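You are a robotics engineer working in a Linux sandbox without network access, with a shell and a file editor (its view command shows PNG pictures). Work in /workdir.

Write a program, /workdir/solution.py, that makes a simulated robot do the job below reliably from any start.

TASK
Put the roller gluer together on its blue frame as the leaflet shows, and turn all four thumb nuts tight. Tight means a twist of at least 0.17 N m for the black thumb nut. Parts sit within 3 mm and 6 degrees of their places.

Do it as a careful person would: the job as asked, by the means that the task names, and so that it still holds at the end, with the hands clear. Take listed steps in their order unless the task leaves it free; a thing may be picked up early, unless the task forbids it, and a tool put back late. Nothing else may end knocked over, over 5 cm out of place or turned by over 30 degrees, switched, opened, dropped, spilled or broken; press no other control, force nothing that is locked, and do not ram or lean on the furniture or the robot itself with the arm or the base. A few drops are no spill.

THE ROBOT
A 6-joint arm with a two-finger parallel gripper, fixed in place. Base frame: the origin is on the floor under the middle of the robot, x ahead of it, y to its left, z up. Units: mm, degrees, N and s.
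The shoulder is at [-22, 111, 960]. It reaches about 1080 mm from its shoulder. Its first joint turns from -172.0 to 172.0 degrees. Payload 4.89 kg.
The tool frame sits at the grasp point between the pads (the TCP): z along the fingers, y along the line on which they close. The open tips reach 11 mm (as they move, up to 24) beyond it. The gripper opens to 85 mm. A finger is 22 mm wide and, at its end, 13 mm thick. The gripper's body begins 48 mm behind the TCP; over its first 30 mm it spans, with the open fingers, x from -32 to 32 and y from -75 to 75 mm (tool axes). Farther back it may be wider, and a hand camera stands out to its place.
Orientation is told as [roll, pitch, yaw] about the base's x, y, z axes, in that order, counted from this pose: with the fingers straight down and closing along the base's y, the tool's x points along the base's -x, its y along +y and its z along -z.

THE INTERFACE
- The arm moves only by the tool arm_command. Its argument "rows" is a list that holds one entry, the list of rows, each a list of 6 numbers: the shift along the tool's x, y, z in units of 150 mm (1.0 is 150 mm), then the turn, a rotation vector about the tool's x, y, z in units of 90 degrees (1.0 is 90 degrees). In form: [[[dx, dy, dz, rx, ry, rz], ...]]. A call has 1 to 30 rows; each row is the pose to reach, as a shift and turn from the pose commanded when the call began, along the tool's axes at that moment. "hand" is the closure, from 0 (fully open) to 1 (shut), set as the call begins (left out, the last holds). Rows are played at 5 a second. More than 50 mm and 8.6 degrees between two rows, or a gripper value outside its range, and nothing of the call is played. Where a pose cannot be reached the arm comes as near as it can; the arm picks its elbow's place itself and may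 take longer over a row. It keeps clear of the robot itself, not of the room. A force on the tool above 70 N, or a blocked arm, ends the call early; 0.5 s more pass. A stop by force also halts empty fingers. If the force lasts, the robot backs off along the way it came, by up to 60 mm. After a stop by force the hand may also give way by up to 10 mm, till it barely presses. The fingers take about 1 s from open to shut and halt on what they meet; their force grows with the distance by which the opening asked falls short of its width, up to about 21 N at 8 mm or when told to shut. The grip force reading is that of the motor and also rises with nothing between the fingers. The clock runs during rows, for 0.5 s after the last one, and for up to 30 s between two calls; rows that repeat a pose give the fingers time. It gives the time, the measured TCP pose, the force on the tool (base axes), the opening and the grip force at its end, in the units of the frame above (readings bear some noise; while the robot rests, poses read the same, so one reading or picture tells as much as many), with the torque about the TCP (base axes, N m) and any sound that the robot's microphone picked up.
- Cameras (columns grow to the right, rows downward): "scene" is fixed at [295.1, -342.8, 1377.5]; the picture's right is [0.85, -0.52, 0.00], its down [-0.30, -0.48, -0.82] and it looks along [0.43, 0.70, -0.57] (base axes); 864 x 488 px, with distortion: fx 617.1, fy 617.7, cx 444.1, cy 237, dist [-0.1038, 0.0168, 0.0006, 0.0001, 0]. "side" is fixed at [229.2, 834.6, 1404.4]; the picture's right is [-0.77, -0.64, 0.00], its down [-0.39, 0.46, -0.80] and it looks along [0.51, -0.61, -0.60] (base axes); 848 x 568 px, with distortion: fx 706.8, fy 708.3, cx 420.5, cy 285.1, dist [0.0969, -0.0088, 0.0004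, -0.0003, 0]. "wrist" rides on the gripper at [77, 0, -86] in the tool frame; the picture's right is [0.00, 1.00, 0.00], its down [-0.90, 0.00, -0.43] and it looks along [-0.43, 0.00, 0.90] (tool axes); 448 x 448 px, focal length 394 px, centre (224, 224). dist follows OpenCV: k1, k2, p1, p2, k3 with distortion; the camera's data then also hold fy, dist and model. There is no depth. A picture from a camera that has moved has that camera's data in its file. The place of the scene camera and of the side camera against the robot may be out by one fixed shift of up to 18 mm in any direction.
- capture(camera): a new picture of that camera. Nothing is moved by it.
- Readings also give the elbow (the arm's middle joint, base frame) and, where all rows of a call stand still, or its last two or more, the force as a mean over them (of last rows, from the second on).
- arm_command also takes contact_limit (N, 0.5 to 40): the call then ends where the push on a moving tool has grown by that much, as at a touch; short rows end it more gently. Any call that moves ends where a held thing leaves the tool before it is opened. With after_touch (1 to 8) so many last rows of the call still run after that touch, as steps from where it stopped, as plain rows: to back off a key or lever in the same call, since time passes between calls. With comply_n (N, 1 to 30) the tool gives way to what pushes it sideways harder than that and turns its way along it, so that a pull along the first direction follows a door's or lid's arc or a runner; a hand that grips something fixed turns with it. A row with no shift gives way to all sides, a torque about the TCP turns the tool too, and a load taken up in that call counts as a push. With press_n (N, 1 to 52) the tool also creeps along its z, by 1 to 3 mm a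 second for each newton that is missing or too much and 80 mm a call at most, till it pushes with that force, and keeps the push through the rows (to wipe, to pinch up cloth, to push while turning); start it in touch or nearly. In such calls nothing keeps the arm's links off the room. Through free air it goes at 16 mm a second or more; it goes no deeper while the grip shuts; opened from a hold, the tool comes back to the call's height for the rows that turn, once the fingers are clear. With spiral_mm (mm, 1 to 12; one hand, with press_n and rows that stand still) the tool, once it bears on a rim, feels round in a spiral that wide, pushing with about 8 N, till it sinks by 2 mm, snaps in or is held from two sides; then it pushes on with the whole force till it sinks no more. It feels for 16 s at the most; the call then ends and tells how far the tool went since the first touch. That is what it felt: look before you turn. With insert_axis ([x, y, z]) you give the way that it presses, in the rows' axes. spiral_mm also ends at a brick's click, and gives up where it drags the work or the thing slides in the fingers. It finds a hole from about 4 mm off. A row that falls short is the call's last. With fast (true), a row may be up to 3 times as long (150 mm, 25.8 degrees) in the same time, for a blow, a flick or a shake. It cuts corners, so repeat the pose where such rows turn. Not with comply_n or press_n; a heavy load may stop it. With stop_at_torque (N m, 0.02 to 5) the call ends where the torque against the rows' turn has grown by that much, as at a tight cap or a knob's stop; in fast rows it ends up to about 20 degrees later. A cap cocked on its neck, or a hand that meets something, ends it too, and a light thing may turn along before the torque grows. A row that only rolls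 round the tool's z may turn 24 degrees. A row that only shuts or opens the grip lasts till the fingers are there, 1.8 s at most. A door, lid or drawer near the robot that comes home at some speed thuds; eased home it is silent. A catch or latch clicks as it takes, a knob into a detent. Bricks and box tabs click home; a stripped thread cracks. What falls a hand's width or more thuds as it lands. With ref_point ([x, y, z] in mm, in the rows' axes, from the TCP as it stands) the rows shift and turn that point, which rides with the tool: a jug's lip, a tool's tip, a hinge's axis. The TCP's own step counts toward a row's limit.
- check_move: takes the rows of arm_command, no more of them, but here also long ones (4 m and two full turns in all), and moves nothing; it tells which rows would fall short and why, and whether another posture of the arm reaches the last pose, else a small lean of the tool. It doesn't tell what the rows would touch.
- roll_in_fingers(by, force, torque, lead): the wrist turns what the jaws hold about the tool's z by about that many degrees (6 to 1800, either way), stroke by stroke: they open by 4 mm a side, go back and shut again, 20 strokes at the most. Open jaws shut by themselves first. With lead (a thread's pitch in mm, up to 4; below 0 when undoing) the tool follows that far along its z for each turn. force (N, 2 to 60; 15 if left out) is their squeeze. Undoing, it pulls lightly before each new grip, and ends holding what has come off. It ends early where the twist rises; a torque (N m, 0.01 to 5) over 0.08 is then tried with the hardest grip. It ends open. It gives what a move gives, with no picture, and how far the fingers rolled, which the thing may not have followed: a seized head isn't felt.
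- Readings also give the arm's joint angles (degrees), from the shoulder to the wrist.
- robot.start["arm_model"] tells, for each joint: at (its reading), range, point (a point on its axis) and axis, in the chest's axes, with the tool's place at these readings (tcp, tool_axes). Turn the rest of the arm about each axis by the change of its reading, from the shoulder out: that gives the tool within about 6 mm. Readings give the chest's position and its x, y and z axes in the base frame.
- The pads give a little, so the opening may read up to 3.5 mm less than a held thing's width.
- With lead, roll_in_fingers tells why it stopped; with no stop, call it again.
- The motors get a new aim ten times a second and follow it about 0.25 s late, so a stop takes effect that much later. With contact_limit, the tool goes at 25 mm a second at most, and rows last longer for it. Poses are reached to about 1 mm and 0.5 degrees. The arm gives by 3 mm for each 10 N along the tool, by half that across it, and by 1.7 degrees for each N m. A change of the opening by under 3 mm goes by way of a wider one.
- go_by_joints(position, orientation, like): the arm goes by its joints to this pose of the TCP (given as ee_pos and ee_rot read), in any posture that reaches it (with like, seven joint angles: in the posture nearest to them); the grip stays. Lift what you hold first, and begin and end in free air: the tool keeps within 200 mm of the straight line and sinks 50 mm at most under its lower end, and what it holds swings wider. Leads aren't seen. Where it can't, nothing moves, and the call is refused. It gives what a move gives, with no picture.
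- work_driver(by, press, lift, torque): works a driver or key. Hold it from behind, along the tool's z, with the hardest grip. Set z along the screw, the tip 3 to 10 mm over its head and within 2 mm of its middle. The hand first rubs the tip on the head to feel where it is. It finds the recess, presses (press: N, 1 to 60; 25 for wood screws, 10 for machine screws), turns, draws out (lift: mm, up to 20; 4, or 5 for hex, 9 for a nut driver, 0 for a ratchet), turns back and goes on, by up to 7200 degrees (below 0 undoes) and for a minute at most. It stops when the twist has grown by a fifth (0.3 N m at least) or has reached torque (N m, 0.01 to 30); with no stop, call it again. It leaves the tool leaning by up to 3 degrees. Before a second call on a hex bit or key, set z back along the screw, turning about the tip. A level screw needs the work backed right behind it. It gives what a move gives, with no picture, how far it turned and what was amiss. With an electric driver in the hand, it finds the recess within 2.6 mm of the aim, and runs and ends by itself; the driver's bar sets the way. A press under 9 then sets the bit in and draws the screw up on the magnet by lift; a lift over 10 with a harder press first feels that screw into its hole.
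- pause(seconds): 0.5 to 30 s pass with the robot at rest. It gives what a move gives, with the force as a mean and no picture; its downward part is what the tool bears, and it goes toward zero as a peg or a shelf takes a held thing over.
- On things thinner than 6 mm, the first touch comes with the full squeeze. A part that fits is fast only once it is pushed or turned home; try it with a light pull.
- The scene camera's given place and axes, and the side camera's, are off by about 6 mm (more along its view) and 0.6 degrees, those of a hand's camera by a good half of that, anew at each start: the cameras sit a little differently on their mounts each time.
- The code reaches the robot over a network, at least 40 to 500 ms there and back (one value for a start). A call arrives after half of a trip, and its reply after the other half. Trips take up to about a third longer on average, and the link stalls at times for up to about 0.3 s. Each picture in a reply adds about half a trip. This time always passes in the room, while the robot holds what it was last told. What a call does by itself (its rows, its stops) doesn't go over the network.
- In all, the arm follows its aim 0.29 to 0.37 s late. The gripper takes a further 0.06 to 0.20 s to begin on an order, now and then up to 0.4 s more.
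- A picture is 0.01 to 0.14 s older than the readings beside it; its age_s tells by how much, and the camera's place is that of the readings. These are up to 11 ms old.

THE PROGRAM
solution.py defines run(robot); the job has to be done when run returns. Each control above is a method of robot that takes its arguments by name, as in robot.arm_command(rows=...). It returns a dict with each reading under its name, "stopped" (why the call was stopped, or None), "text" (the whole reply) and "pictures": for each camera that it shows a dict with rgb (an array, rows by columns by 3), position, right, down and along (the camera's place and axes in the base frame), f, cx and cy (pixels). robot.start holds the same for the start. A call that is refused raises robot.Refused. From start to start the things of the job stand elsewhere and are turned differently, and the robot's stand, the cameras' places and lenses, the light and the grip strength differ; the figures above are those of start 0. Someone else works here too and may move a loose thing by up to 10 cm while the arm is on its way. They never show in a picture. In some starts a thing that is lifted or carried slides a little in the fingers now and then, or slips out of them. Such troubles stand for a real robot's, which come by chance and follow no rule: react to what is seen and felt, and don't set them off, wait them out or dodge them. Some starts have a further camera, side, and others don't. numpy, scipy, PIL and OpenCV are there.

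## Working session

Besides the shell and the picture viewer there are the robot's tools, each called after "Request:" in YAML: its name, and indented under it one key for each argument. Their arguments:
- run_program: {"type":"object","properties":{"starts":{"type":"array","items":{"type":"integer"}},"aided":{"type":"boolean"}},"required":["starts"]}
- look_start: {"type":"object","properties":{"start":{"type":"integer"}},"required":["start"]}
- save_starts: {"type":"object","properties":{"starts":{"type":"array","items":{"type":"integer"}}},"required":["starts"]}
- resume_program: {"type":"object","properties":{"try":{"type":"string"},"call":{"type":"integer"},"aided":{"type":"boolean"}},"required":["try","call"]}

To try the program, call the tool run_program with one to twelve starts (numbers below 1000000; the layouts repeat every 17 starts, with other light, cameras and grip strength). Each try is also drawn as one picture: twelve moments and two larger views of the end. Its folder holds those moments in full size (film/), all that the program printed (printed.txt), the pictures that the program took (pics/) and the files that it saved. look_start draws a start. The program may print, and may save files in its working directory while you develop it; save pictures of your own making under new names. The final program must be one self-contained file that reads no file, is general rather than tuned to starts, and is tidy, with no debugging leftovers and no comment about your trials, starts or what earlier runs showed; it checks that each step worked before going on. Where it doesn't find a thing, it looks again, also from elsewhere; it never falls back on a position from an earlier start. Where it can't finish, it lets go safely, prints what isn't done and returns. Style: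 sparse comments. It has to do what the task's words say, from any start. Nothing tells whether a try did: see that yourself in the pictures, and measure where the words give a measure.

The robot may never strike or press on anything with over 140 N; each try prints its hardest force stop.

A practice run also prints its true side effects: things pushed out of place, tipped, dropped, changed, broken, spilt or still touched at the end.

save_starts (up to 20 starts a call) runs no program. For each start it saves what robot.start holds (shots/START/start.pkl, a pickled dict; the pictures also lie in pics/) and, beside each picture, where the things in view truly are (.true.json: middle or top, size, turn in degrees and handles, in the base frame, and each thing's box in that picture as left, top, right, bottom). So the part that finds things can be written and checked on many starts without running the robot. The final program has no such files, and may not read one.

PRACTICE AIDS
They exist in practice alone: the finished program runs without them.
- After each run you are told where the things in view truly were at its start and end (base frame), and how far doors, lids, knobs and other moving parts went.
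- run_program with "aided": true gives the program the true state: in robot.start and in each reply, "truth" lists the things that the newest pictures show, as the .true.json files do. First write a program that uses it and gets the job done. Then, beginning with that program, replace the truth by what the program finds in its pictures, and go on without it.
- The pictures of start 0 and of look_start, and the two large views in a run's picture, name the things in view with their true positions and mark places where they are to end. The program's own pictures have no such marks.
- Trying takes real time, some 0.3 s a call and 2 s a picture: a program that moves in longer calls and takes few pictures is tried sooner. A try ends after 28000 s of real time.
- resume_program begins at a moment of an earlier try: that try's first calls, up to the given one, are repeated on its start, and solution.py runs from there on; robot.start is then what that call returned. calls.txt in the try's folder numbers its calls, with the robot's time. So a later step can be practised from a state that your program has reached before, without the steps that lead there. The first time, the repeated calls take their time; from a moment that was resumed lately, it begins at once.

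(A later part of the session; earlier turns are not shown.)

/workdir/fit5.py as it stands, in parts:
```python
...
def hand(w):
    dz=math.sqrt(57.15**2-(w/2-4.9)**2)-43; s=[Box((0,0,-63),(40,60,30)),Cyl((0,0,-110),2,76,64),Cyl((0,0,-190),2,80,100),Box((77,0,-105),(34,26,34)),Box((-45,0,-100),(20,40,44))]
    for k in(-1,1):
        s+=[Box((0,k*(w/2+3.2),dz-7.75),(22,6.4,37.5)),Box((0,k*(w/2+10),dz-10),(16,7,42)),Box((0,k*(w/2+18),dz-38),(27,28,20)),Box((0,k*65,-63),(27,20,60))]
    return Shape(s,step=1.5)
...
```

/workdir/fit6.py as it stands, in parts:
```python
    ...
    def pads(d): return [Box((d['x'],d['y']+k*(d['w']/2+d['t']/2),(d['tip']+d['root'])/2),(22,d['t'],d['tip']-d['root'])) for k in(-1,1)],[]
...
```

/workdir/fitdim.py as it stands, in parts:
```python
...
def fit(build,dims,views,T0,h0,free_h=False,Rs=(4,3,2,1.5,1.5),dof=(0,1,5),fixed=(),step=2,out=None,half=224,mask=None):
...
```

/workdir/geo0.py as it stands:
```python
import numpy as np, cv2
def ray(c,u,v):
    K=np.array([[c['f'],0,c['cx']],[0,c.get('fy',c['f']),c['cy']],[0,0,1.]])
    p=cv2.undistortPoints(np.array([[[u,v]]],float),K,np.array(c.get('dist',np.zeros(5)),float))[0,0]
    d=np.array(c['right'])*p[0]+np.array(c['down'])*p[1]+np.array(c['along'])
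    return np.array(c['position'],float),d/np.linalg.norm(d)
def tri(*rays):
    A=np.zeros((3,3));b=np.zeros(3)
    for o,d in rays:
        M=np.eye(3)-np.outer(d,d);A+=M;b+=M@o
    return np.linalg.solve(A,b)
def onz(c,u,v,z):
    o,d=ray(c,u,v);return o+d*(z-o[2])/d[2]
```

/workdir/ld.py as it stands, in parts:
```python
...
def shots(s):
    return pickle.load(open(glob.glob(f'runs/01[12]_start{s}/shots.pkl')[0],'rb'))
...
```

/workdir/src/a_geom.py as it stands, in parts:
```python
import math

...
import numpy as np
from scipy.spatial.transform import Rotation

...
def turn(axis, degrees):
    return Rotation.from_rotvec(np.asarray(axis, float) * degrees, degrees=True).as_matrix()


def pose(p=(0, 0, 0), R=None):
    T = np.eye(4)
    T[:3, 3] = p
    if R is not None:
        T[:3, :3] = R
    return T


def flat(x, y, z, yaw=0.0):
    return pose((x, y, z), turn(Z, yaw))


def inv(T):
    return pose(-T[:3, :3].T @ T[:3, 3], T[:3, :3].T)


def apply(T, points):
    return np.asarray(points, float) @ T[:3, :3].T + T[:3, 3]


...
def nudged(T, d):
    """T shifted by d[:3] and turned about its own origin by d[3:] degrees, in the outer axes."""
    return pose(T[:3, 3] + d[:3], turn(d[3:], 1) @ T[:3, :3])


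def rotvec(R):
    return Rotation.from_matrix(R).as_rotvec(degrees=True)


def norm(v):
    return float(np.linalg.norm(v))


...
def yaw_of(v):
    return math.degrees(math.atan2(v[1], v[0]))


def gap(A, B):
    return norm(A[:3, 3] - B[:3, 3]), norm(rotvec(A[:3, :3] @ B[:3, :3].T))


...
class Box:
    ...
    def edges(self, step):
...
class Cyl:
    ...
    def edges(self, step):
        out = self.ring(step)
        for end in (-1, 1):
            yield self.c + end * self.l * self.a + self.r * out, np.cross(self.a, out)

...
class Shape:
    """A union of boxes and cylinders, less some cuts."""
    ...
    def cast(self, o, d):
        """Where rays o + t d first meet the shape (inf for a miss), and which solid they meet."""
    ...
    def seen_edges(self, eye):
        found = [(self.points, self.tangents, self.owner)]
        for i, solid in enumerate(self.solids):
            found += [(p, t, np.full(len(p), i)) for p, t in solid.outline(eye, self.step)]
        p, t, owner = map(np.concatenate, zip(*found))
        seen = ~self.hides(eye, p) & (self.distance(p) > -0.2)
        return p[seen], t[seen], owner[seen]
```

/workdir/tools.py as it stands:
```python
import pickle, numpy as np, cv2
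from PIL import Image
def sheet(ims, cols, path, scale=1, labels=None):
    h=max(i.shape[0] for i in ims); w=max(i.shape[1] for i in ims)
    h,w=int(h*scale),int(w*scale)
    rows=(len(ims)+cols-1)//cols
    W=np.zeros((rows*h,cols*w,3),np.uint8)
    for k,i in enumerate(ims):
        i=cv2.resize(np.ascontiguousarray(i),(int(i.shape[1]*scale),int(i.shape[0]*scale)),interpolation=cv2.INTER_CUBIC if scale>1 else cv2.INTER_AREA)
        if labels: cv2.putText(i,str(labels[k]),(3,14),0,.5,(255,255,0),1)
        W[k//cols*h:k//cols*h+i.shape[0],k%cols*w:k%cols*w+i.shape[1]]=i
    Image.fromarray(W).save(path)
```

```bash
cd /workdir && cat > src/b_model.py <<'E'


# ---------------------------------------------------------------- the kit

BENCH = 740.0
POST_STUDS = ((52, 19.5), (-52, -19.5))
FEED_STUDS = ((26, -68), (26, -123))


def frame_shape():
    solids = [Box((0, 0, 5.15), (147.2, 88.2, 10.3), "blue"), Box((10.3, -89.7, 5.15), (58.3, 95.2, 10.3), "blue"),
              Box((11, -92.85, 31.8), (45.3, 79.2, 53.5), "blue")]
    for i in (-1, 1):
        solids += [Box((52 * i, 0, 14.3), (11.6, 30, 18.6), "blue"), Box((24.8 * i, 0, 10.8), (2.1, 38.3, 11.7), "blue"),
                   Box((0, 37.8 * i, 10.8), (28.2, 2.1, 11.7), "blue")]
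        for j in (-1, 1):
            solids += [Box((52 * i, 19.5 * j, 55.1), (10.8, 12.7, 100.3), "blue"), Cyl((67 * i, 36 * j, 11), 2, 6.8, 3, "steel")]
    solids += [Cyl((x, y, 114.65), 2, 5.85, 29.3, "steel") for x, y in POST_STUDS]
    solids += [Cyl((x, y, 68.3), 2, 5.85, 36.6, "steel") for x, y in FEED_STUDS]
    return Shape(solids, step=3.0)


def cradle_shape():
    walls = [Box((52 * i, 0, 18.5), (12, 109, 37), "wood") for i in (-1, 1)]
    return Shape([Box((0, 0, 2.8), (116, 109, 5.6), "wood"), *walls],
                 [Box((0, 28 * j, 36), (130, 12.4, 10)) for j in (-1, 1)], step=3.0)


def bearing_shape(height, paint, notches):
    return Shape([Box((0, 0, 0), (19.2, 24, height), paint)] + [Box((8.1 * i, 0, 0), (3, 34, height), paint) for i in (-1, 1)],
                 [Cyl((0, 0, height / 2 * k), 0, 10.4, 30) for k in notches], step=1.5)


def roller_shape(diameter, length, paint, handwheel):
    solids = [Cyl((0, 0, 0), 0, diameter, length, paint), Cyl((0, 0, 0), 0, 16, 82, "steel")]
    if handwheel:
        return Shape(solids + [Cyl((9, 0, 0), 0, 10, 144, "steel"), Cyl((84, 0, 0), 0, 41.6, 11.4, "black")])
    return Shape(solids + [Cyl((0, 0, 0), 0, 10, 126, "steel")])


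def holes(places, diameter):
    return [Cyl((x, y, 0), 2, diameter, 60) for x, y in places]


def tip_reach(width):
    """How far the finger tips stand beyond the TCP."""
    return math.sqrt(57.15 ** 2 - (min(width, 86) / 2 - 4.9) ** 2) - 32.5


@functools.lru_cache(None)
def hand_shape(width):
    tip, y = tip_reach(width), width / 2
    solids = [Box((0, 0, -66), (40, 76, 36)), Cyl((0, 0, -163), 2, 78, 158), Box((79.5, 0, -101.5), (33, 26, 41)),
              Box((-42, 0, -101.5), (22, 40, 35))]
    for i in (-1, 1):
        solids += [Box((0, i * (y + 3.3), tip - 18.75), (22, 6.6, 37.5)), Box((0, i * (y + 10), tip - 23), (15, 7, 46)),
                   Box((0, i * (y + 17), tip - 52), (27, 28, 19)), Box((0, i * (y + 7), tip - 48), (39, 13, 18)),
                   Box((0, i * (y + 20) / 2, tip - 65), (39, abs(y - 4) + 12, 20)), Box((0, i * 56, -64), (27, 38, 62))]
    return Shape(solids, step=10.0)


class Kind:
    """A sort of part. A grip is (middle, closing axis, width, half size of the patch that the pads can bear on)."""

    def __init__(self, name, count, shape, grips, same, rests, spin=None):
        self.name, self.count, self.shape, self.grips, self.spin = name, count, shape, grips, spin
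        self.paint = shape.solids[0].paint
        self.same = [np.eye(3)] + [turn(axis, 180) for axis in same]
        self.rests = [np.eye(3)] + [turn(axis, degrees) for axis, degrees in rests]


def bearing(name, height, paint, notches):
    grips = [((0, 0, 0), X, 19.2, (0, 17, height / 2)), ((0, 0, 0), Y, 34, (9.6, 0, height / 2))]
    both = len(notches) == 2
    return Kind(name, 2, bearing_shape(height, paint, notches), grips, [Z, X, Y] if both else [Z],
                [(X, 90), (Y, 90)] + ([] if both else [(X, 180)]))


def roller(name, diameter, length, paint, handwheel):
    grips = [((0, 0, 0), Y, diameter, (length / 2, 0, 0))]
    grips += [((x, 0, 0), Y, 16, (8, 0, 0)) for x in (length / 2 + 14, -length / 2 - 14)]
    return Kind(name, 1, roller_shape(diameter, length, paint, handwheel), grips, [] if handwheel else [Z], [], spin=X)


FRAME, CRADLE = frame_shape(), cradle_shape()
LOWER = bearing("brass lower bearing", 21, "brass", [1])
MIDDLE = bearing("white middle bearing", 41, "white", [-1, 1])
TOP = bearing("red top bearing", 21, "red", [-1])
GLUE_ROLLER = roller("brass glue roller", 47.6, 17.4, "brass", True)
PRESS_ROLLER = roller("green press roller", 32, 44, "green", False)
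PAN = Kind("orange glue pan", 1, Shape([Box((0, 0, 0), (43.6, 69.6, 24), "orange")], [Box((0, 0, 5.5), (38.4, 64.4, 30))]),
           [((0, 0, 0), Y, 70, (22, 0, 12)), ((0, 0, 0), X, 44, (0, 35, 12))], [Z], [(X, 180), (Y, 90), (X, 90)])
BRIDGE = Kind("silver bridge plate", 1,
              Shape([Box((0, 0, -9), (128, 58, 8), "steel"), Box((0, 0, 3), (39, 11.6, 20), "steel")], holes(POST_STUDS, 7.6)),
              [((0, 0, 4), Y, 11.6, (19.5, 0, 9)), ((0, 0, -9), Y, 58, (64, 0, 4))], [Z], [(X, 142), (X, 180)])
FEED = Kind("cream feed plate", 1, Shape([Box((0, 0, 0), (58, 102, 10), "cream")], holes(((17, -36), (17, 19)), 7.5)),
            [((0, 0, 0), X, 58, (0, 51, 5))], [], [(Y, 180)])
BAR = Kind("purple guide bar", 1, Shape([Box((0, 0, 0), (18, 80, 14), "purple")], holes(((0, -27.5), (0, 27.5)), 7.5)),
           [((0, 0, 0), X, 18, (0, 40, 7)), ((0, 0, 0), Z, 14, (9, 40, 0))], [Z, X, Y], [(Y, 90)])
BUFFER = Kind("yellow rubber buffer", 2, Shape([Cyl((0, 0, 0), 2, 18, 10, "yellow")], holes([(0, 0)], 7.1), step=1.0),
              [((0, 0, 0), Y, 18, (0, 0, 5))], [X], [(X, 90)], spin=Z)
NUT = Kind("black thumb nut", 4,
           Shape([Cyl((0, 0, 2.1), 2, 23.3, 11.8, "black"), Cyl((0, 0, -5), 2, 13.5, 6, "black")], holes([(0, 0)], 6.1), step=1.0),
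           [((0, 0, 2.1), Y, 23.3, (0, 0, 5.9))], [], [(X, 180), (X, 90)], spin=Z)
KINDS = [GLUE_ROLLER, PRESS_ROLLER, FEED, BRIDGE, PAN, BAR, MIDDLE, LOWER, TOP, BUFFER, NUT]


class Thing:
    def __init__(self, shape, T, kind=None):
        self.shape, self.T, self.kind = shape, T, kind
        self.fitted = False

    def hides(self, eye, p):
        back = inv(self.T)
        eye, p = apply(back, eye), apply(back, p)
        near = np.linalg.norm(np.cross(p - eye, eye), axis=1) < self.shape.radius * np.linalg.norm(p - eye, axis=1)
        if near.any():
            near[near] = self.shape.hides(eye, p[near])
        return near
E
sed -i 's/^import math$/import functools\nimport math/' src/a_geom.py
cat > src/d_vision.py <<'E'


# ---------------------------------------------------------------- seeing

GIVEN_MOUNT = pose((76.8, 0, -86.13), turn((-19.98, -19.98, 88.39), 1))
BENCH_GREEN = np.array([104.0, 122.0, 98.0])


def sample(image, uv, how=cv2.INTER_LINEAR):
    flat_uv = uv.reshape(len(uv), -1, 2).astype(np.float32)
    found = cv2.remap(image, flat_uv[..., 0], flat_uv[..., 1], how, borderMode=cv2.BORDER_REPLICATE)
    return found.reshape(uv.shape[:-1] + image.shape[2:])


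class View:
    """A picture, balanced on the bench's green. A hand camera's view follows later changes to its mount."""

    def __init__(self, picture, mount=None, width=85.0):
        self.f = np.array([picture["f"], picture.get("fy", picture["f"])])
        self.centre = np.array([picture["cx"], picture["cy"]]) - 0.5
        rgb = picture["rgb"]
        if "dist" in picture:
            K = np.array([[self.f[0], 0, self.centre[0]], [0, self.f[1], self.centre[1]], [0, 0, 1]])
            rgb = cv2.undistort(rgb, K, np.array(picture["dist"], float))
        rgb = cv2.GaussianBlur(rgb.astype(np.float32), (0, 0), 0.6)
        r, g, b = np.log(rgb + 2).transpose(2, 0, 1)
        greenish = (g - r > 0.08) & (g - b > 0.02) & (g - r < 0.6)
        self.rgb = rgb * (BENCH_GREEN / np.median(rgb[greenish], 0) if greenish.sum() > 500 else 1)
        self.rgb = self.rgb.astype(np.float32)
        self.size = np.array(rgb.shape[1::-1])
        axes = np.column_stack([picture[k] for k in ("right", "down", "along")])
        self.tool = pose(picture["position"], Rotation.from_matrix(axes).as_matrix()) @ inv(GIVEN_MOUNT)
        self.mount, self.width = GIVEN_MOUNT if mount is None else mount, width
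        self.hand = [] if mount is None else [Thing(hand_shape(round(width), False), self.tool)]

    @property
    def T(self):
        return self.tool @ self.mount

    @property
    def eye(self):
        return self.T[:3, 3]

    def project(self, p):
        q = apply(inv(self.T), p)
        return q[..., :2] / np.maximum(q[..., 2:], 1) * self.f + self.centre

    def rays(self, uv):
        d = np.concatenate([(uv - self.centre) / self.f, np.ones_like(uv[..., :1])], -1) @ self.T[:3, :3].T
        return d / np.linalg.norm(d, axis=-1, keepdims=True)

    def at_height(self, uv, z):
        d = self.rays(np.asarray(uv, float))
        return self.eye + d * (z - self.eye[2]) / np.minimum(d[..., 2:], -0.05)

    def shows(self, p, others=(), border=3):
        uv = self.project(p)
        shown = ((uv > border) & (uv < self.size - 1 - border)).all(1)
        for thing in [*self.hand, *others]:
            if shown.any():
                shown[shown] = ~thing.hides(self.eye, p[shown])
        return shown

    def nearest_edges(self, uv, n, reach):
        """For each pixel, the way along n to the likeliest edge within reach, and that edge's contrast."""
        step = 0.25 if reach < 3 else 0.5
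        half = round(0.75 / step + 0.1)
        s = np.arange(-reach - 1, reach + 1.01, step)
        line, along = uv[:, None] + s[:, None] * n[:, None], (n[:, ::-1] * [1, -1])[:, None]
        profile = sum(sample(self.rgb, line + k * along, cv2.INTER_CUBIC) for k in (-1, 0, 1)) / 3
        g, s = np.linalg.norm(profile[:, 2 * half:] - profile[:, :-2 * half], axis=2), s[half:-half]
        a, b, c = g[:, :-2], g[:, 1:-1], g[:, 2:]
        peaks = b * (b >= a) * (b >= c)
        i, j = np.arange(len(g)), (np.minimum(peaks, 40) ** 0.5 * np.exp(-(s[1:-1] / reach) ** 2)).argmax(1)
        a, b, c = a[i, j], b[i, j], c[i, j]
        return s[j + 1] + step * np.clip(0.5 * (a - c) / np.minimum(a - 2 * b + c, -1e-6), -1, 1), peaks[i, j]


class Edges:
    """How far a shape's edges lie from those in a view, and how that changes with its pose and the camera's."""

    def __init__(self, view, shape, T, reach, others=()):
        p, t, _ = shape.seen_edges(apply(inv(T), view.eye))
        p, t = apply(T, p), t @ T[:3, :3].T
        uv = view.project(p)
        along = view.project(p + t) - uv
        length = np.linalg.norm(along, axis=1)
        keep = view.shows(p, others) & (length > 0.35 * view.f[0] / norm(T[:3, 3] - view.eye))
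        p, uv, n = p[keep], uv[keep], (along[keep] / length[keep, None])[:, ::-1] * [1, -1]
        self.count = len(p)
        self.off, contrast = view.nearest_edges(uv, n, reach) if len(p) else np.zeros((2, 0))
        self.weight = np.clip(contrast / 30, 0, 1) ** 2 * (contrast > 7)
        self.found = int(((contrast > 9) & (np.abs(self.off) < 1.2)).sum())
        q = apply(inv(view.T), p)
        g = np.column_stack([n, -(n * q[:, :2]).sum(1) / q[:, 2]]) * view.f[0] / q[:, 2:]
        outer = g @ view.T[:3, :3].T
        self.by_pose = np.column_stack([outer, np.radians(np.cross(p - T[:3, 3], outer))])
        self.by_camera = -np.column_stack([g, np.radians(np.cross(q, g))])


def solve(J, off, weight, scale, prior, drift):
    """A robust least-squares step; prior is the information that pulls the earlier drift back."""
    step = np.zeros(J.shape[1])
    for _ in range(5):
        w = weight / (1 + ((off - J @ step) / scale) ** 2)
        step = np.linalg.solve(J.T @ (J * w[:, None]) + prior, J.T @ (w * off) - prior @ drift)
    return step


def refine(shape, T, views, spread, others=(), reaches=(4, 3, 2, 1.5), axes=np.eye(3)):
    """Fits a pose to edges. spread says how far it may be out, along and about the given axes."""
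    B = np.kron(np.eye(2), axes)
    prior, drift, support = B @ np.diag(np.array(spread, float) ** -2) @ B.T, np.zeros(6), 0
    for reach in reaches:
        seen = [Edges(view, shape, T, reach, others) for view in views]
        J, off, weight = (np.concatenate([getattr(e, k) for e in seen]) for k in ("by_pose", "off", "weight"))
        step = solve(J, off, weight, max(0.4, reach / 4), prior, drift)
        T, drift = nudged(T, step), drift + step
        support = sum(e.found for e in seen) / max(sum(e.count for e in seen), 20)
    return T, support


def calibrate(mount, F, views, reaches=(6, 4, 3, 2, 2, 1.5, 1.5)):
    """Corrects the camera's mount in place and returns the frame's pose, from views of the frame and the pads."""
    prior = np.diag(np.array([9, 9, 9, 0.01, 0.01, 9, 2, 2, 2, 0.3, 0.3, 0.3]) ** -2.0)
    for reach in reaches:
        rows = []
        for view in views:
            e = Edges(view, FRAME, F, reach)
            rows.append((np.hstack([e.by_pose, e.by_camera]), e.off, e.weight))
            if reach < 4 and view.width < 70:
                bare = copy.copy(view)
                bare.hand = []
                e = Edges(bare, pads_shape(view.width), view.tool, 2 * reach)
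                rows.append((np.hstack([0 * e.by_pose, e.by_camera]), e.off, e.weight))
        step = solve(*map(np.concatenate, zip(*rows)), max(0.4, reach / 4), prior, np.zeros(12))
        F = nudged(F, step[:6])
        mount[:] = mount @ pose(step[6:9], turn(step[9:], 1))
    return F
E
python - <<'E'
import re
s=open('src/b_model.py').read()
old=s[s.index('@functools.lru_cache(None)\ndef hand_shape'):s.index('class Kind:')]
new='''def pads_shape(width):
    return Shape([Box((0, i * (width / 2 + 3.3), tip_reach(width) - 18.75), (22, 6.6, 37.5)) for i in (-1, 1)], step=1.0)


@functools.lru_cache(None)
def hand_shape(width, whole=True):
    tip, y = tip_reach(width), width / 2
    solids = pads_shape(width).solids
    for i in (-1, 1):
        solids += [Box((0, i * (y + 10), tip - 23), (15, 7, 46)), Box((0, i * (y + 17), tip - 52), (27, 28, 19)),
                   Box((0, i * (y + 7), tip - 48), (39, 13, 18)), Box((0, i * (y + 20) / 2, tip - 65), (39, abs(y - 4) + 12, 20)),
                   Box((0, i * 56, -64), (27, 38, 62))]
    if whole:
        solids += [Box((0, 0, -66), (40, 76, 36)), Cyl((0, 0, -163), 2, 78, 158), Box((79.5, 0, -101.5), (33, 26, 41)),
                   Box((-42, 0, -101.5), (22, 40, 35))]
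    return Shape(solids, step=10.0)


'''
open('src/b_model.py','w').write(s.replace(old,new))
E
sed -i 's/^import functools$/import copy\nimport functools/' src/a_geom.py
cat > build.py <<'E'
import glob,sys
def source(skip=()):
    return ''.join(open(f).read() for f in sorted(glob.glob('/workdir/src/*.py')) if not any(k in f for k in skip))
if __name__=='__main__':
    s=source()
    for f in sys.argv[1:]: s+='\n\n'+open(f).read()
    open('/workdir/solution.py','w').write(s); print(s.count('\n'),'lines')
E
cat > dev.py <<'E'
# dev helpers: `from dev import *` gives the whole program plus drawing tools
import build, ld, pickle, time, json, glob
from tools import sheet
open('/tmp/_sol.py','w').write(build.source())
exec(compile(build.source(),'/tmp/_sol.py','exec'))
np.set_printoptions(suppress=True,precision=2,linewidth=200)
def draw(view,things,K=2,col=(255,0,255),im=None,crop=None):
    if im is None: im=cv2.resize(np.clip(view.rgb,0,255).astype('u1'),None,fx=K,fy=K,interpolation=cv2.INTER_CUBIC)
    for th in things:
        p=apply(th.T,th.shape.seen_edges(apply(inv(th.T),view.eye))[0])
        p=p[apply(inv(view.T),p)[:,2]>5]
        for u in (view.project(p)+.5)*K-.5:
            if abs(u).max()<5000: cv2.circle(im,(int(round(u[0])),int(round(u[1]))),1 if K>2 else 0,col,-1)
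    if crop is not None:
        c=((view.project(crop[0])+.5)*K).astype(int); h=int(crop[1]*K); im=np.pad(im,((h,h),(h,h),(0,0))); c=np.clip(c,0,im.shape[0]-2*h); im=im[c[1]:c[1]+2*h,c[0]:c[0]+2*h]
    return im
E
python - <<'E'
from dev import *
S=pickle.load(open('runs/007_start0/shots.pkl','rb'))
m=GIVEN_MOUNT@pose((1.12,-1.07,5.99),turn((-.32,-.23,-.24),1))
ims=[]
for n,p,_,_ in S:
    if n.startswith('grip'):
        v=View(p,m,float(n.split('_')[-1])); uv=np.stack(np.meshgrid(np.arange(448.),np.arange(448.)),-1).reshape(-1,2)
        hid=v.hand[0].hides(v.eye,v.eye+v.rays(uv)*400).reshape(448,448).astype('u1')
        im=np.clip(v.rgb*1.6,0,255).astype('u1'); im[cv2.morphologyEx(hid,cv2.MORPH_GRADIENT,np.ones((2,2)))>0]=(255,0,255); ims.append(im[220:])
sheet(ims[:4],2,'pics/a.png',1.7)
E
```

```text
(no output)
```

View /workdir/pics/a.png

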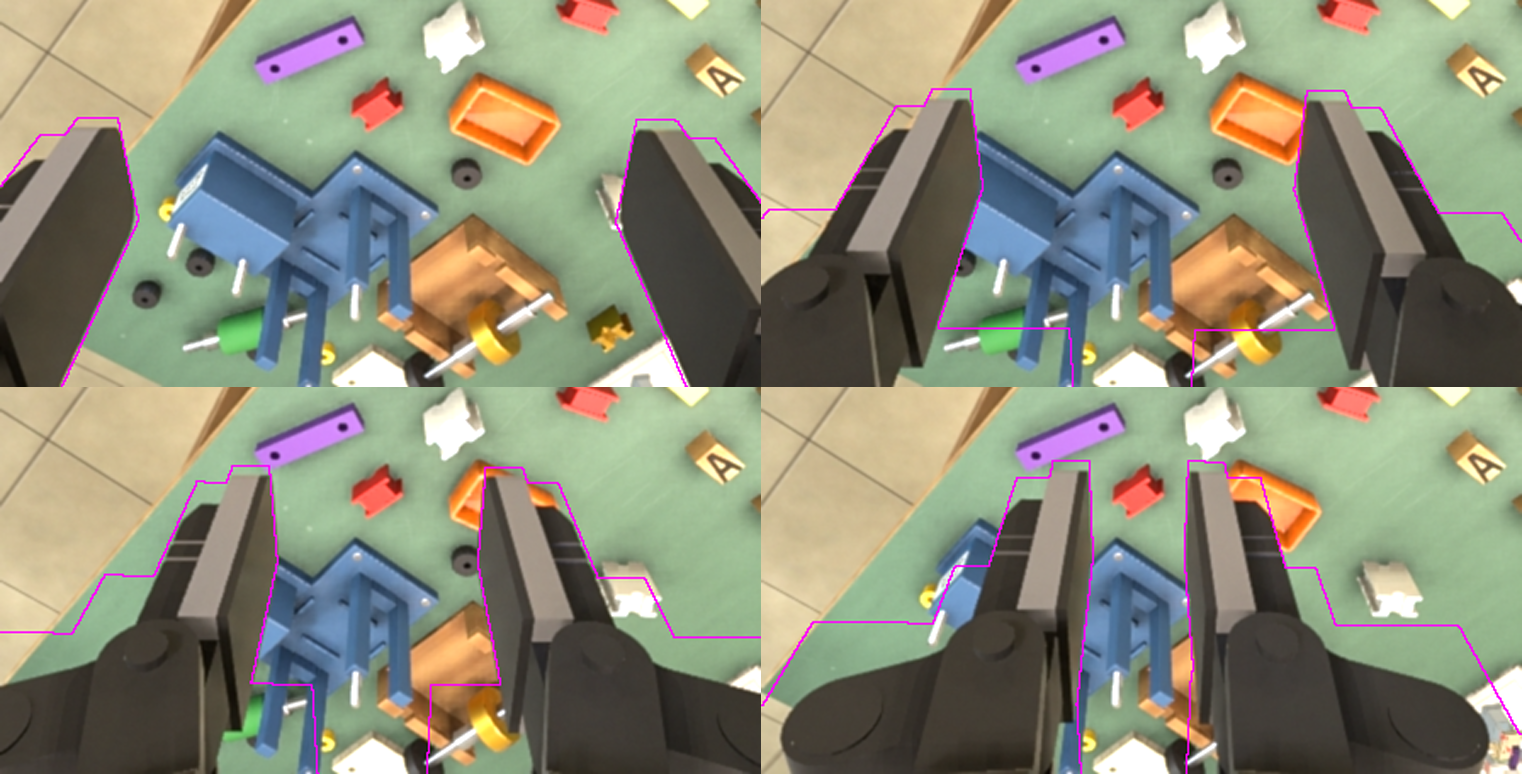

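```bash
cd /workdir && cat >> src/d_vision.py <<'E'


class Stencil:
    """The points of a shape that a view shows, with a halo round them, to score nearby poses by colour."""

    def __init__(self, view, shape, T, others=(), cells=26):
        self.view = view
        uv = np.clip(view.project(apply(T, shape.corners)), -100, view.size + 100)
        pitch = max(1.0, math.sqrt(np.prod(np.ptp(uv, axis=0))) / cells)
        halo = max(3.0, 1.5 * pitch)
        axes = [np.arange(a - halo, b + halo, pitch) for a, b in zip(uv.min(0), uv.max(0))]
        o, d = apply(inv(T), view.eye), view.rays(np.stack(np.meshgrid(*axes), -1)) @ T[:3, :3]
        depth, solid = shape.cast(o, d)
        away, nearest = ndimage.distance_transform_edt(~np.isfinite(depth), return_indices=True)
        depth, solid = depth[tuple(nearest)], solid[tuple(nearest)]
        keep = (away * pitch <= halo) & np.isfinite(depth)
        points, inside, solid = o + d[keep] * depth[keep, None], away[keep] == 0, solid[keep]
        shown = view.shows(apply(T, points), others, border=1)
        self.share = (shown & inside).sum() / max(inside.sum(), 1)
        self.points, self.inside = points[shown], inside[shown]
        self.paints = np.array([PAINTS.index(s.paint) for s in shape.solids])[solid[shown]]
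        self.weights = np.where(self.inside, 1 / max(self.inside.sum(), 1), -1 / max((~self.inside).sum(), 1))

    def values(self, poses, paints):
        uv = self.view.project(self.points @ poses[:, :3, :3].transpose(0, 2, 1) + poses[:, None, :3, 3])
        u, v = np.clip(np.rint(uv), 0, self.view.size - 1).astype(int).transpose(2, 0, 1)
        return self.view.likeness[paints, v, u]

    def score(self, poses):
        return self.values(poses, self.paints) @ self.weights


def scattered(T, d):
    poses = np.tile(T, (len(d), 1, 1))
    poses[:, :3, :3] = Rotation.from_rotvec(d[:, 3:], degrees=True).as_matrix() @ T[:3, :3]
    poses[:, :3, 3] += d[:, :3]
    return poses


def colour_score(stencils, poses):
    return sum(s.share * s.score(poses) for s in stencils) / max(sum(s.share for s in stencils), 0.3)


def search(shape, T, views, spread, others=(), rounds=3, axes=np.eye(3)):
    """Fits a pose by colour, from further off than edges allow."""
    rng, spread = np.random.default_rng(0), np.array(spread, float)
    for _ in range(rounds):
        stencils = [Stencil(view, shape, T, others) for view in views]
        mean, width = np.zeros(6), spread
        for _ in range(3):
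            d = mean + width * rng.normal(size=(90, 6))
            d[0] = mean
            scores = colour_score(stencils, scattered(T, d @ np.kron(np.eye(2), axes).T))
            best = d[np.argsort(-scores)[:10]]
            mean, width = best.mean(0), best.std(0) + 0.15 * width
        T, spread = nudged(T, np.kron(np.eye(2), axes) @ mean), 0.5 * spread
    return T, scores.max()


def scan(shape, view, poses, reach, others=()):
    """Slides each pose about by up to reach, and returns them with their scores, best first."""
    steps = np.linspace(-reach, reach, 9)
    d = np.array([(x, y, 0, 0, 0, 0) for x in steps for y in steps])
    found = []
    for T in poses:
        moved = scattered(T, d)
        scores = colour_score([Stencil(view, shape, T, others, cells=20)], moved)
        found.append((scores.max(), moved[scores.argmax()]))
    return sorted(found, key=lambda item: -item[0])
E
sed -i 's/^from scipy.spatial/from scipy import ndimage\nfrom scipy.spatial/' src/a_geom.py
cat > t1.py <<'E'
from dev import *
import dev
dev.PAINTS=['blue','steel']
def boot(v):
    r,g,b=np.log(v.rgb+4).transpose(2,0,1); m=np.clip((b-r-.12)/.1,0,1)*np.clip((b-g+.05)/.08,0,1)
    v.likeness=np.array([m,0*m+.5])
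out={};ims=[]
for s in range(17):
    t=time.time(); sh=ld.shots(s); mount=GIVEN_MOUNT.copy(); V=[View(p,mount,w) for n,p,T,w in sh]
    for v in V[:5]: boot(v)
    m=V[0].likeness[0]>.5; n,L,st,ce=cv2.connectedComponentsWithStats(m.astype('u1')); k=1+st[1:,4].argmax()
    P=V[0].at_height(ce[k],BENCH+30)
    c=scan(FRAME,V[0],[flat(P[0],P[1],BENCH,a)@flat(0,25,0) for a in range(0,360,15)],24)
    F,sc=search(FRAME,c[0][1],V[:5],(5,5,0,0,0,4)); t1=time.time()-t
    for v in V: v.w0=v.width; v.width=85
    F2=calibrate(mount,F,V[:5]); h=inv(GIVEN_MOUNT)@mount
    _,sup=refine(FRAME,F2,V[:5],[.01]*6,reaches=(1.5,))
    pads=[]
    for v in V[1:5]:
        b=copy.copy(v); b.hand=[]; T,su=refine(pads_shape(v.w0),v.tool@flat(0,0,-2.5),[b],(3,3,3,.01,.01,.01),reaches=(7,5,3,2,1.5)); pads.append(np.r_[(inv(v.tool)@T)[:3,3],su])
    print(s,np.round([c[0][0],c[3][0],sc,sup],2),F2[:3,3],round(yaw_of(F2[:,0]),1),np.round(gap(F,F2),1),'h',h[:3,3],rotvec(h[:3,:3]),'pads',np.mean(pads,0),np.std(pads,0)[:3],round(t1,1),round(time.time()-t,1))
    out[s]=(F2,mount)
pickle.dump(out,open('cal.pkl','wb'))
E
python t1.py
```

```text
0 [0.69 0.42 0.75 0.9 ] [674.2  255.95 739.56] -90.1 [1.8 0.3] h [ 1.52 -1.55  6.67] [-0.3  -0.3  -0.13] pads [ 0.59  0.38 -3.21  0.59] [0.06 0.01 0.29] 0.9 2.1
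1 [0.66 0.45 0.76 0.88] [575.45 155.36 739.5 ] -89.9 [0.8 0.7] h [-0.24 -1.62 -1.18] [-0.1  -0.05 -0.35] pads [ 0.1   0.25 -3.29  0.59] [0.22 0.02 0.16] 0.8 2.1
2 [0.67 0.39 0.66 0.55] [574.8  207.62 736.13] -89.3 [3.9 0.4] h [-1.08 -1.97  4.5 ] [ 0.01 -0.12 -0.25] pads [-0.69 -0.35 -2.24  0.19] [2.42 0.2  1.61] 0.6 1.9
3 [0.42 0.36 0.33 0.19] [698.45 167.48 742.06] 44.6 [2.2 1.2] h [ 2.32 -0.85 -1.87] [-0.22 -0.49  1.2 ] pads [ 2.94  0.82 -2.57  0.43] [0.68 0.22 0.58] 0.7 1.9
4 [0.63 0.35 0.66 0.7 ] [724.02 305.74 738.8 ] -89.7 [1.5 0.2] h [-0.49 -0.82  4.33] [-0.35 -0.24 -0.76] pads [ 0.26  0.38 -1.66  0.35] [1.56 0.34 1.08] 0.6 1.8
5 [0.6  0.36 0.7  0.85] [725.33 205.93 739.3 ] -90.2 [0.8 0.3] h [0.13 3.67 2.4 ] [ 0.39 -0.03  0.05] pads [ 0.48  0.58 -1.45  0.62] [0.18 0.02 1.68] 0.7 1.8
6 [0.7  0.43 0.73 0.91] [675.18 204.85 740.04] -90.3 [1.6 0.2] h [-1.1   2.27 -4.34] [-0.14 -0.01  0.27] pads [ 0.1   0.63 -0.61  0.71] [0.23 0.03 1.58] 0.7 1.9
7 [0.68 0.39 0.78 0.9 ] [724.29 304.86 740.18] -89.9 [0.7 0.2] h [0.65 0.37 0.1 ] [ 0.04 -0.19  0.33] pads [ 0.38  0.18 -2.91  0.64] [0.2  0.01 1.71] 0.7 1.8
8 [0.6  0.39 0.73 0.94] [624.68 306.07 740.17] -89.9 [2.9 0.8] h [-2.63  1.4  -4.2 ] [ 0.04 -0.01 -0.12] pads [ 0.07  0.15 -1.61  0.69] [0.15 0.01 2.06] 0.7 1.8
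9 [0.57 0.39 0.68 0.91] [575.41 204.74 740.66] -90.1 [3.2 1.3] h [ 4.13  1.82 -9.15] [ 0.02 -0.18  0.1 ] pads [ 0.55  0.15 -0.81  0.75] [0.28 0.02 0.34] 0.7 1.9
10 [0.65 0.41 0.79 0.91] [725.28 255.73 739.86] -90.0 [1.2 0.1] h [-0.46 -1.38  0.48] [ 0.1  -0.06  0.06] pads [ 0.26  0.25 -3.61  0.6 ] [0.15 0.01 0.51] 0.7 1.9
11 [0.59 0.35 0.65 0.87] [ 554.25 -375.3   739.72] 179.7 [2.  0.3] h [ 0.65 -0.09  5.23] [ 0.22 -0.07  0.08] pads [ 0.23  0.39 -2.82  0.58] [0.1  0.02 0.22] 0.7 1.9
12 [0.66 0.38 0.78 0.9 ] [775.43 355.45 739.75] -89.5 [1.  0.3] h [-1.89 -1.63  1.12] [-0.28  0.41 -0.49] pads [-0.04 -0.58 -2.87  0.6 ] [0.46 0.03 0.67] 0.7 2.0
13 [0.64 0.36 0.67 0.87] [675.58 355.36 739.88] -90.1 [1.8 0.1] h [0.38 1.91 4.77] [-0.23 -0.02  0.03] pads [ 0.14  0.59 -3.24  0.55] [0.22 0.01 0.43] 0.7 1.9
14 [0.64 0.37 0.74 0.92] [605.1  74.1 740.1] -179.9 [1.5 0.1] h [ 1.32  0.79 -7.34] [-0.4  -0.25  0.  ] pads [ 0.3   0.26 -2.64  0.66] [0.32 0.02 1.37] 0.7 1.9
15 [0.68 0.45 0.72 0.87] [724.93 254.49 739.43] -90.1 [0.9 0.7] h [ 0.61  2.06 -0.88] [-0.36 -0.18  0.11] pads [ 0.64  0.53 -2.57  0.59] [0.1  0.01 1.62] 0.7 2.0
16 [0.73 0.45 0.74 0.91] [673.79 156.12 739.92] -89.6 [1.5 0.2] h [-0.92  3.86 -3.26] [-0.03 -0.05 -0.54] pads [ 0.41 -0.33 -1.06  0.67] [0.35 0.02 1.86] 0.7 1.9
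```

```bash
cd /workdir && cat > t2.py <<'E'
from dev import *
C=pickle.load(open('cal.pkl','rb')); ims=[]
for s,k in ((7,1),(10,2),(14,3)):
    n,p,T,w=ld.shots(s)[k]; v=View(p,C[s][1],w); v.rgb=255*(v.rgb/255).clip(0,1)**.6
    im=draw(v,[Thing(pads_shape(w),v.tool)],K=4); ims.append(im[1000:,900:1500])
sheet(ims,3,'pics/a.png',1)
E
python t2.py
```

```text
(no output)
```

View /workdir/pics/a.png

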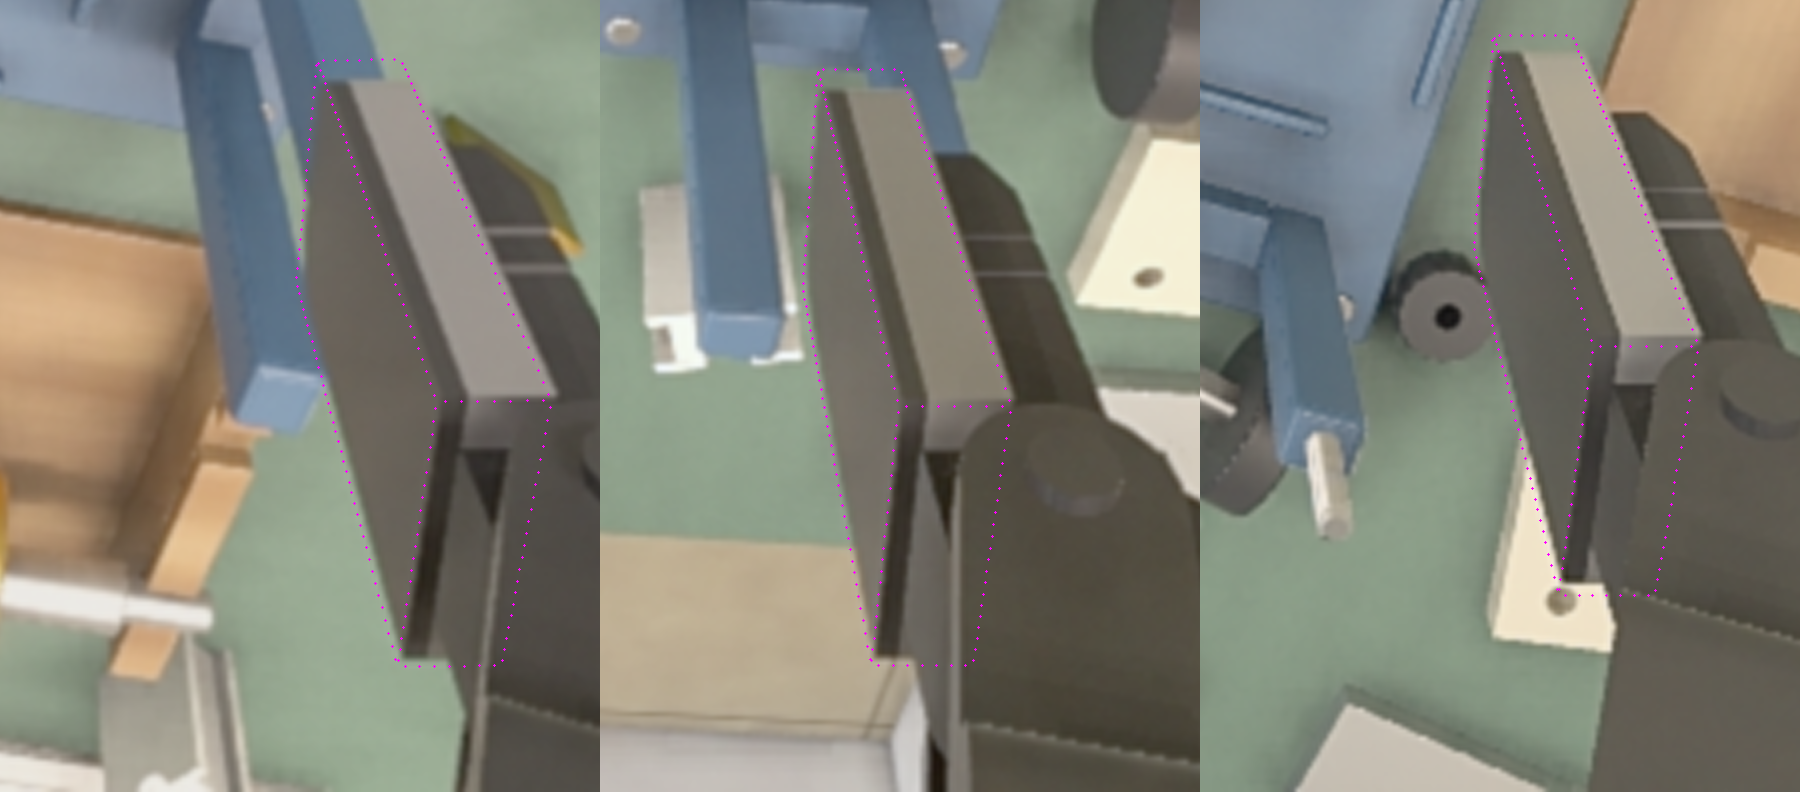

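```bash
cd /workdir && cat > t2.py <<'E'
from dev import *
import fitdim,io,contextlib
C=pickle.load(open('cal.pkl','rb'))
R=[]
for s in (0,1,5,6,7,8,9,10,11,13,14,15):
    sh=ld.shots(s); F,mount=C[s]; V=[View(p,mount,85) for n,p,T,w in sh]
    F=calibrate(mount,F,V,(3,2,2,1.5,1.5,1.5)); h=inv(GIVEN_MOUNT)@mount; h=np.r_[h[:3,3],rotvec(h[:3,:3])]
    r=[]
    for k in (1,2,3,4):
        w=sh[k][3]; tip=tip_reach(w)
        def pads(d): return [fitdim.Box((d['x'],d['y']+i*(w/2+d['w']+(a+b)/2),tip+(d['tip']+d['root'])/2),(d['px'],b-a,d['tip']-d['root'])) for i in(-1,1) for a,b in((0,d['r']-.15),(d['r']+.15,d['t']))],[]
        with contextlib.redirect_stdout(io.StringIO()):
            d=fitdim.fit(pads,dict(x=0,y=0,w=0.2,r=1.8,t=6.4,tip=-3,root=-37,px=22),[sh[k][1]],V[k].tool,h,Rs=(4,3,2),dof=(),step=1,fixed=['px'],mask=lambda p:(p[:,2]>tip-36)|(p[:,0]>10)|(abs(p[:,1])<w/2+2.5))[0]
        r.append(list(d.values()))
    print(s,round(yaw_of(F[:,0]),2),F[:3,3],h,np.mean(r,0),np.std(r,0).max().round(2)); R.append(np.mean(r,0))
print(list(d),np.median(R,0),np.std(R,0))
ims=[]
for s in (2,3):
  for k in (0,2):
    v=View(ld.shots(s)[k][1]); r,g,b=np.log(v.rgb+4).transpose(2,0,1); m=np.clip((b-r-.12)/.1,0,1)*np.clip((b-g+.05)/.08,0,1)
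    ims+=[v.rgb.clip(0,255).astype('u1'),(np.dstack([m]*3)*255).astype('u1')]
sheet(ims,4,'pics/a.png',.7)
E
python t2.py
```

```text
0 -89.97 [674.14 255.99 739.83] [ 1.5  -0.93  6.26 -0.22 -0.3  -0.25] [ -0.4    0.43   0.21   1.59   6.7   -1.68 -36.78  22.  ] 1.51
1 -89.98 [575.41 155.35 739.88] [ 0.07 -1.19 -1.31 -0.05 -0.11 -0.28] [ -1.04   0.38   0.21   1.56   6.76  -0.16 -36.27  22.  ] 1.7
5 -90.02 [725.26 205.97 739.73] [ 0.18  3.9   2.27  0.39 -0.05 -0.18] [  2.06   0.37  -0.19   1.16   5.79  -4.91 -39.41  22.  ] 8.99
6 -89.93 [675.22 205.11 739.91] [-1.42  2.35 -4.23 -0.12  0.05 -0.13] [  2.81   0.39  -0.62   1.27   6.06  -7.65 -40.17  22.  ] 8.93
7 -89.94 [724.27 304.85 740.11] [ 0.71  0.32  0.12  0.04 -0.2   0.34] [ -0.27   0.2    0.18   1.62   6.71  -1.47 -36.81  22.  ] 1.31
8 -90.0 [624.64 306.05 740.84] [-2.09  2.13 -4.63  0.11 -0.13 -0.04] [ -0.74   0.43   0.09   1.61   6.71  -1.35 -37.35  22.  ] 1.87
9 -89.92 [575.43 204.81 740.54] [ 4.    2.16 -9.04  0.1  -0.15 -0.01] [ -1.33   0.06   0.44   1.55   6.88  -0.22 -36.66  22.  ] 1.22
10 -89.96 [725.25 255.81 739.6 ] [-0.36 -1.57  0.57  0.09 -0.08 -0.03] [ -0.23   0.38   0.16   1.64   6.71  -1.24 -36.45  22.  ] 1.47
11 179.84 [ 554.36 -375.26  739.9 ] [ 0.47  0.35  4.81  0.29 -0.03 -0.07] [ -1.02   0.38   0.32   1.65   6.79  -0.54 -35.99  22.  ] 1.54
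13 -89.99 [675.53 355.4  739.92] [ 0.19  1.97  4.68 -0.23  0.02 -0.05] [ -0.71   0.53   0.23   1.58   6.74  -1.   -36.16  22.  ] 1.23
14 -179.98 [605.11  74.15 740.28] [ 1.38  1.41 -7.42 -0.29 -0.27  0.06] [ -0.5    0.24   0.12   1.64   6.69  -2.45 -36.79  22.  ] 0.2
15 -89.98 [724.86 254.54 739.41] [ 0.38  1.92 -0.84 -0.4  -0.13  0.01] [ -0.46   0.45   0.33   1.49   6.78  -0.57 -35.8   22.  ] 1.63
['x', 'y', 'w', 'r', 't', 'tip', 'root', 'px'] [ -0.48   0.38   0.2    1.59   6.71  -1.3  -36.72  22.  ] [1.21 0.12 0.27 0.15 0.31 2.11 1.3  0.  ]
```

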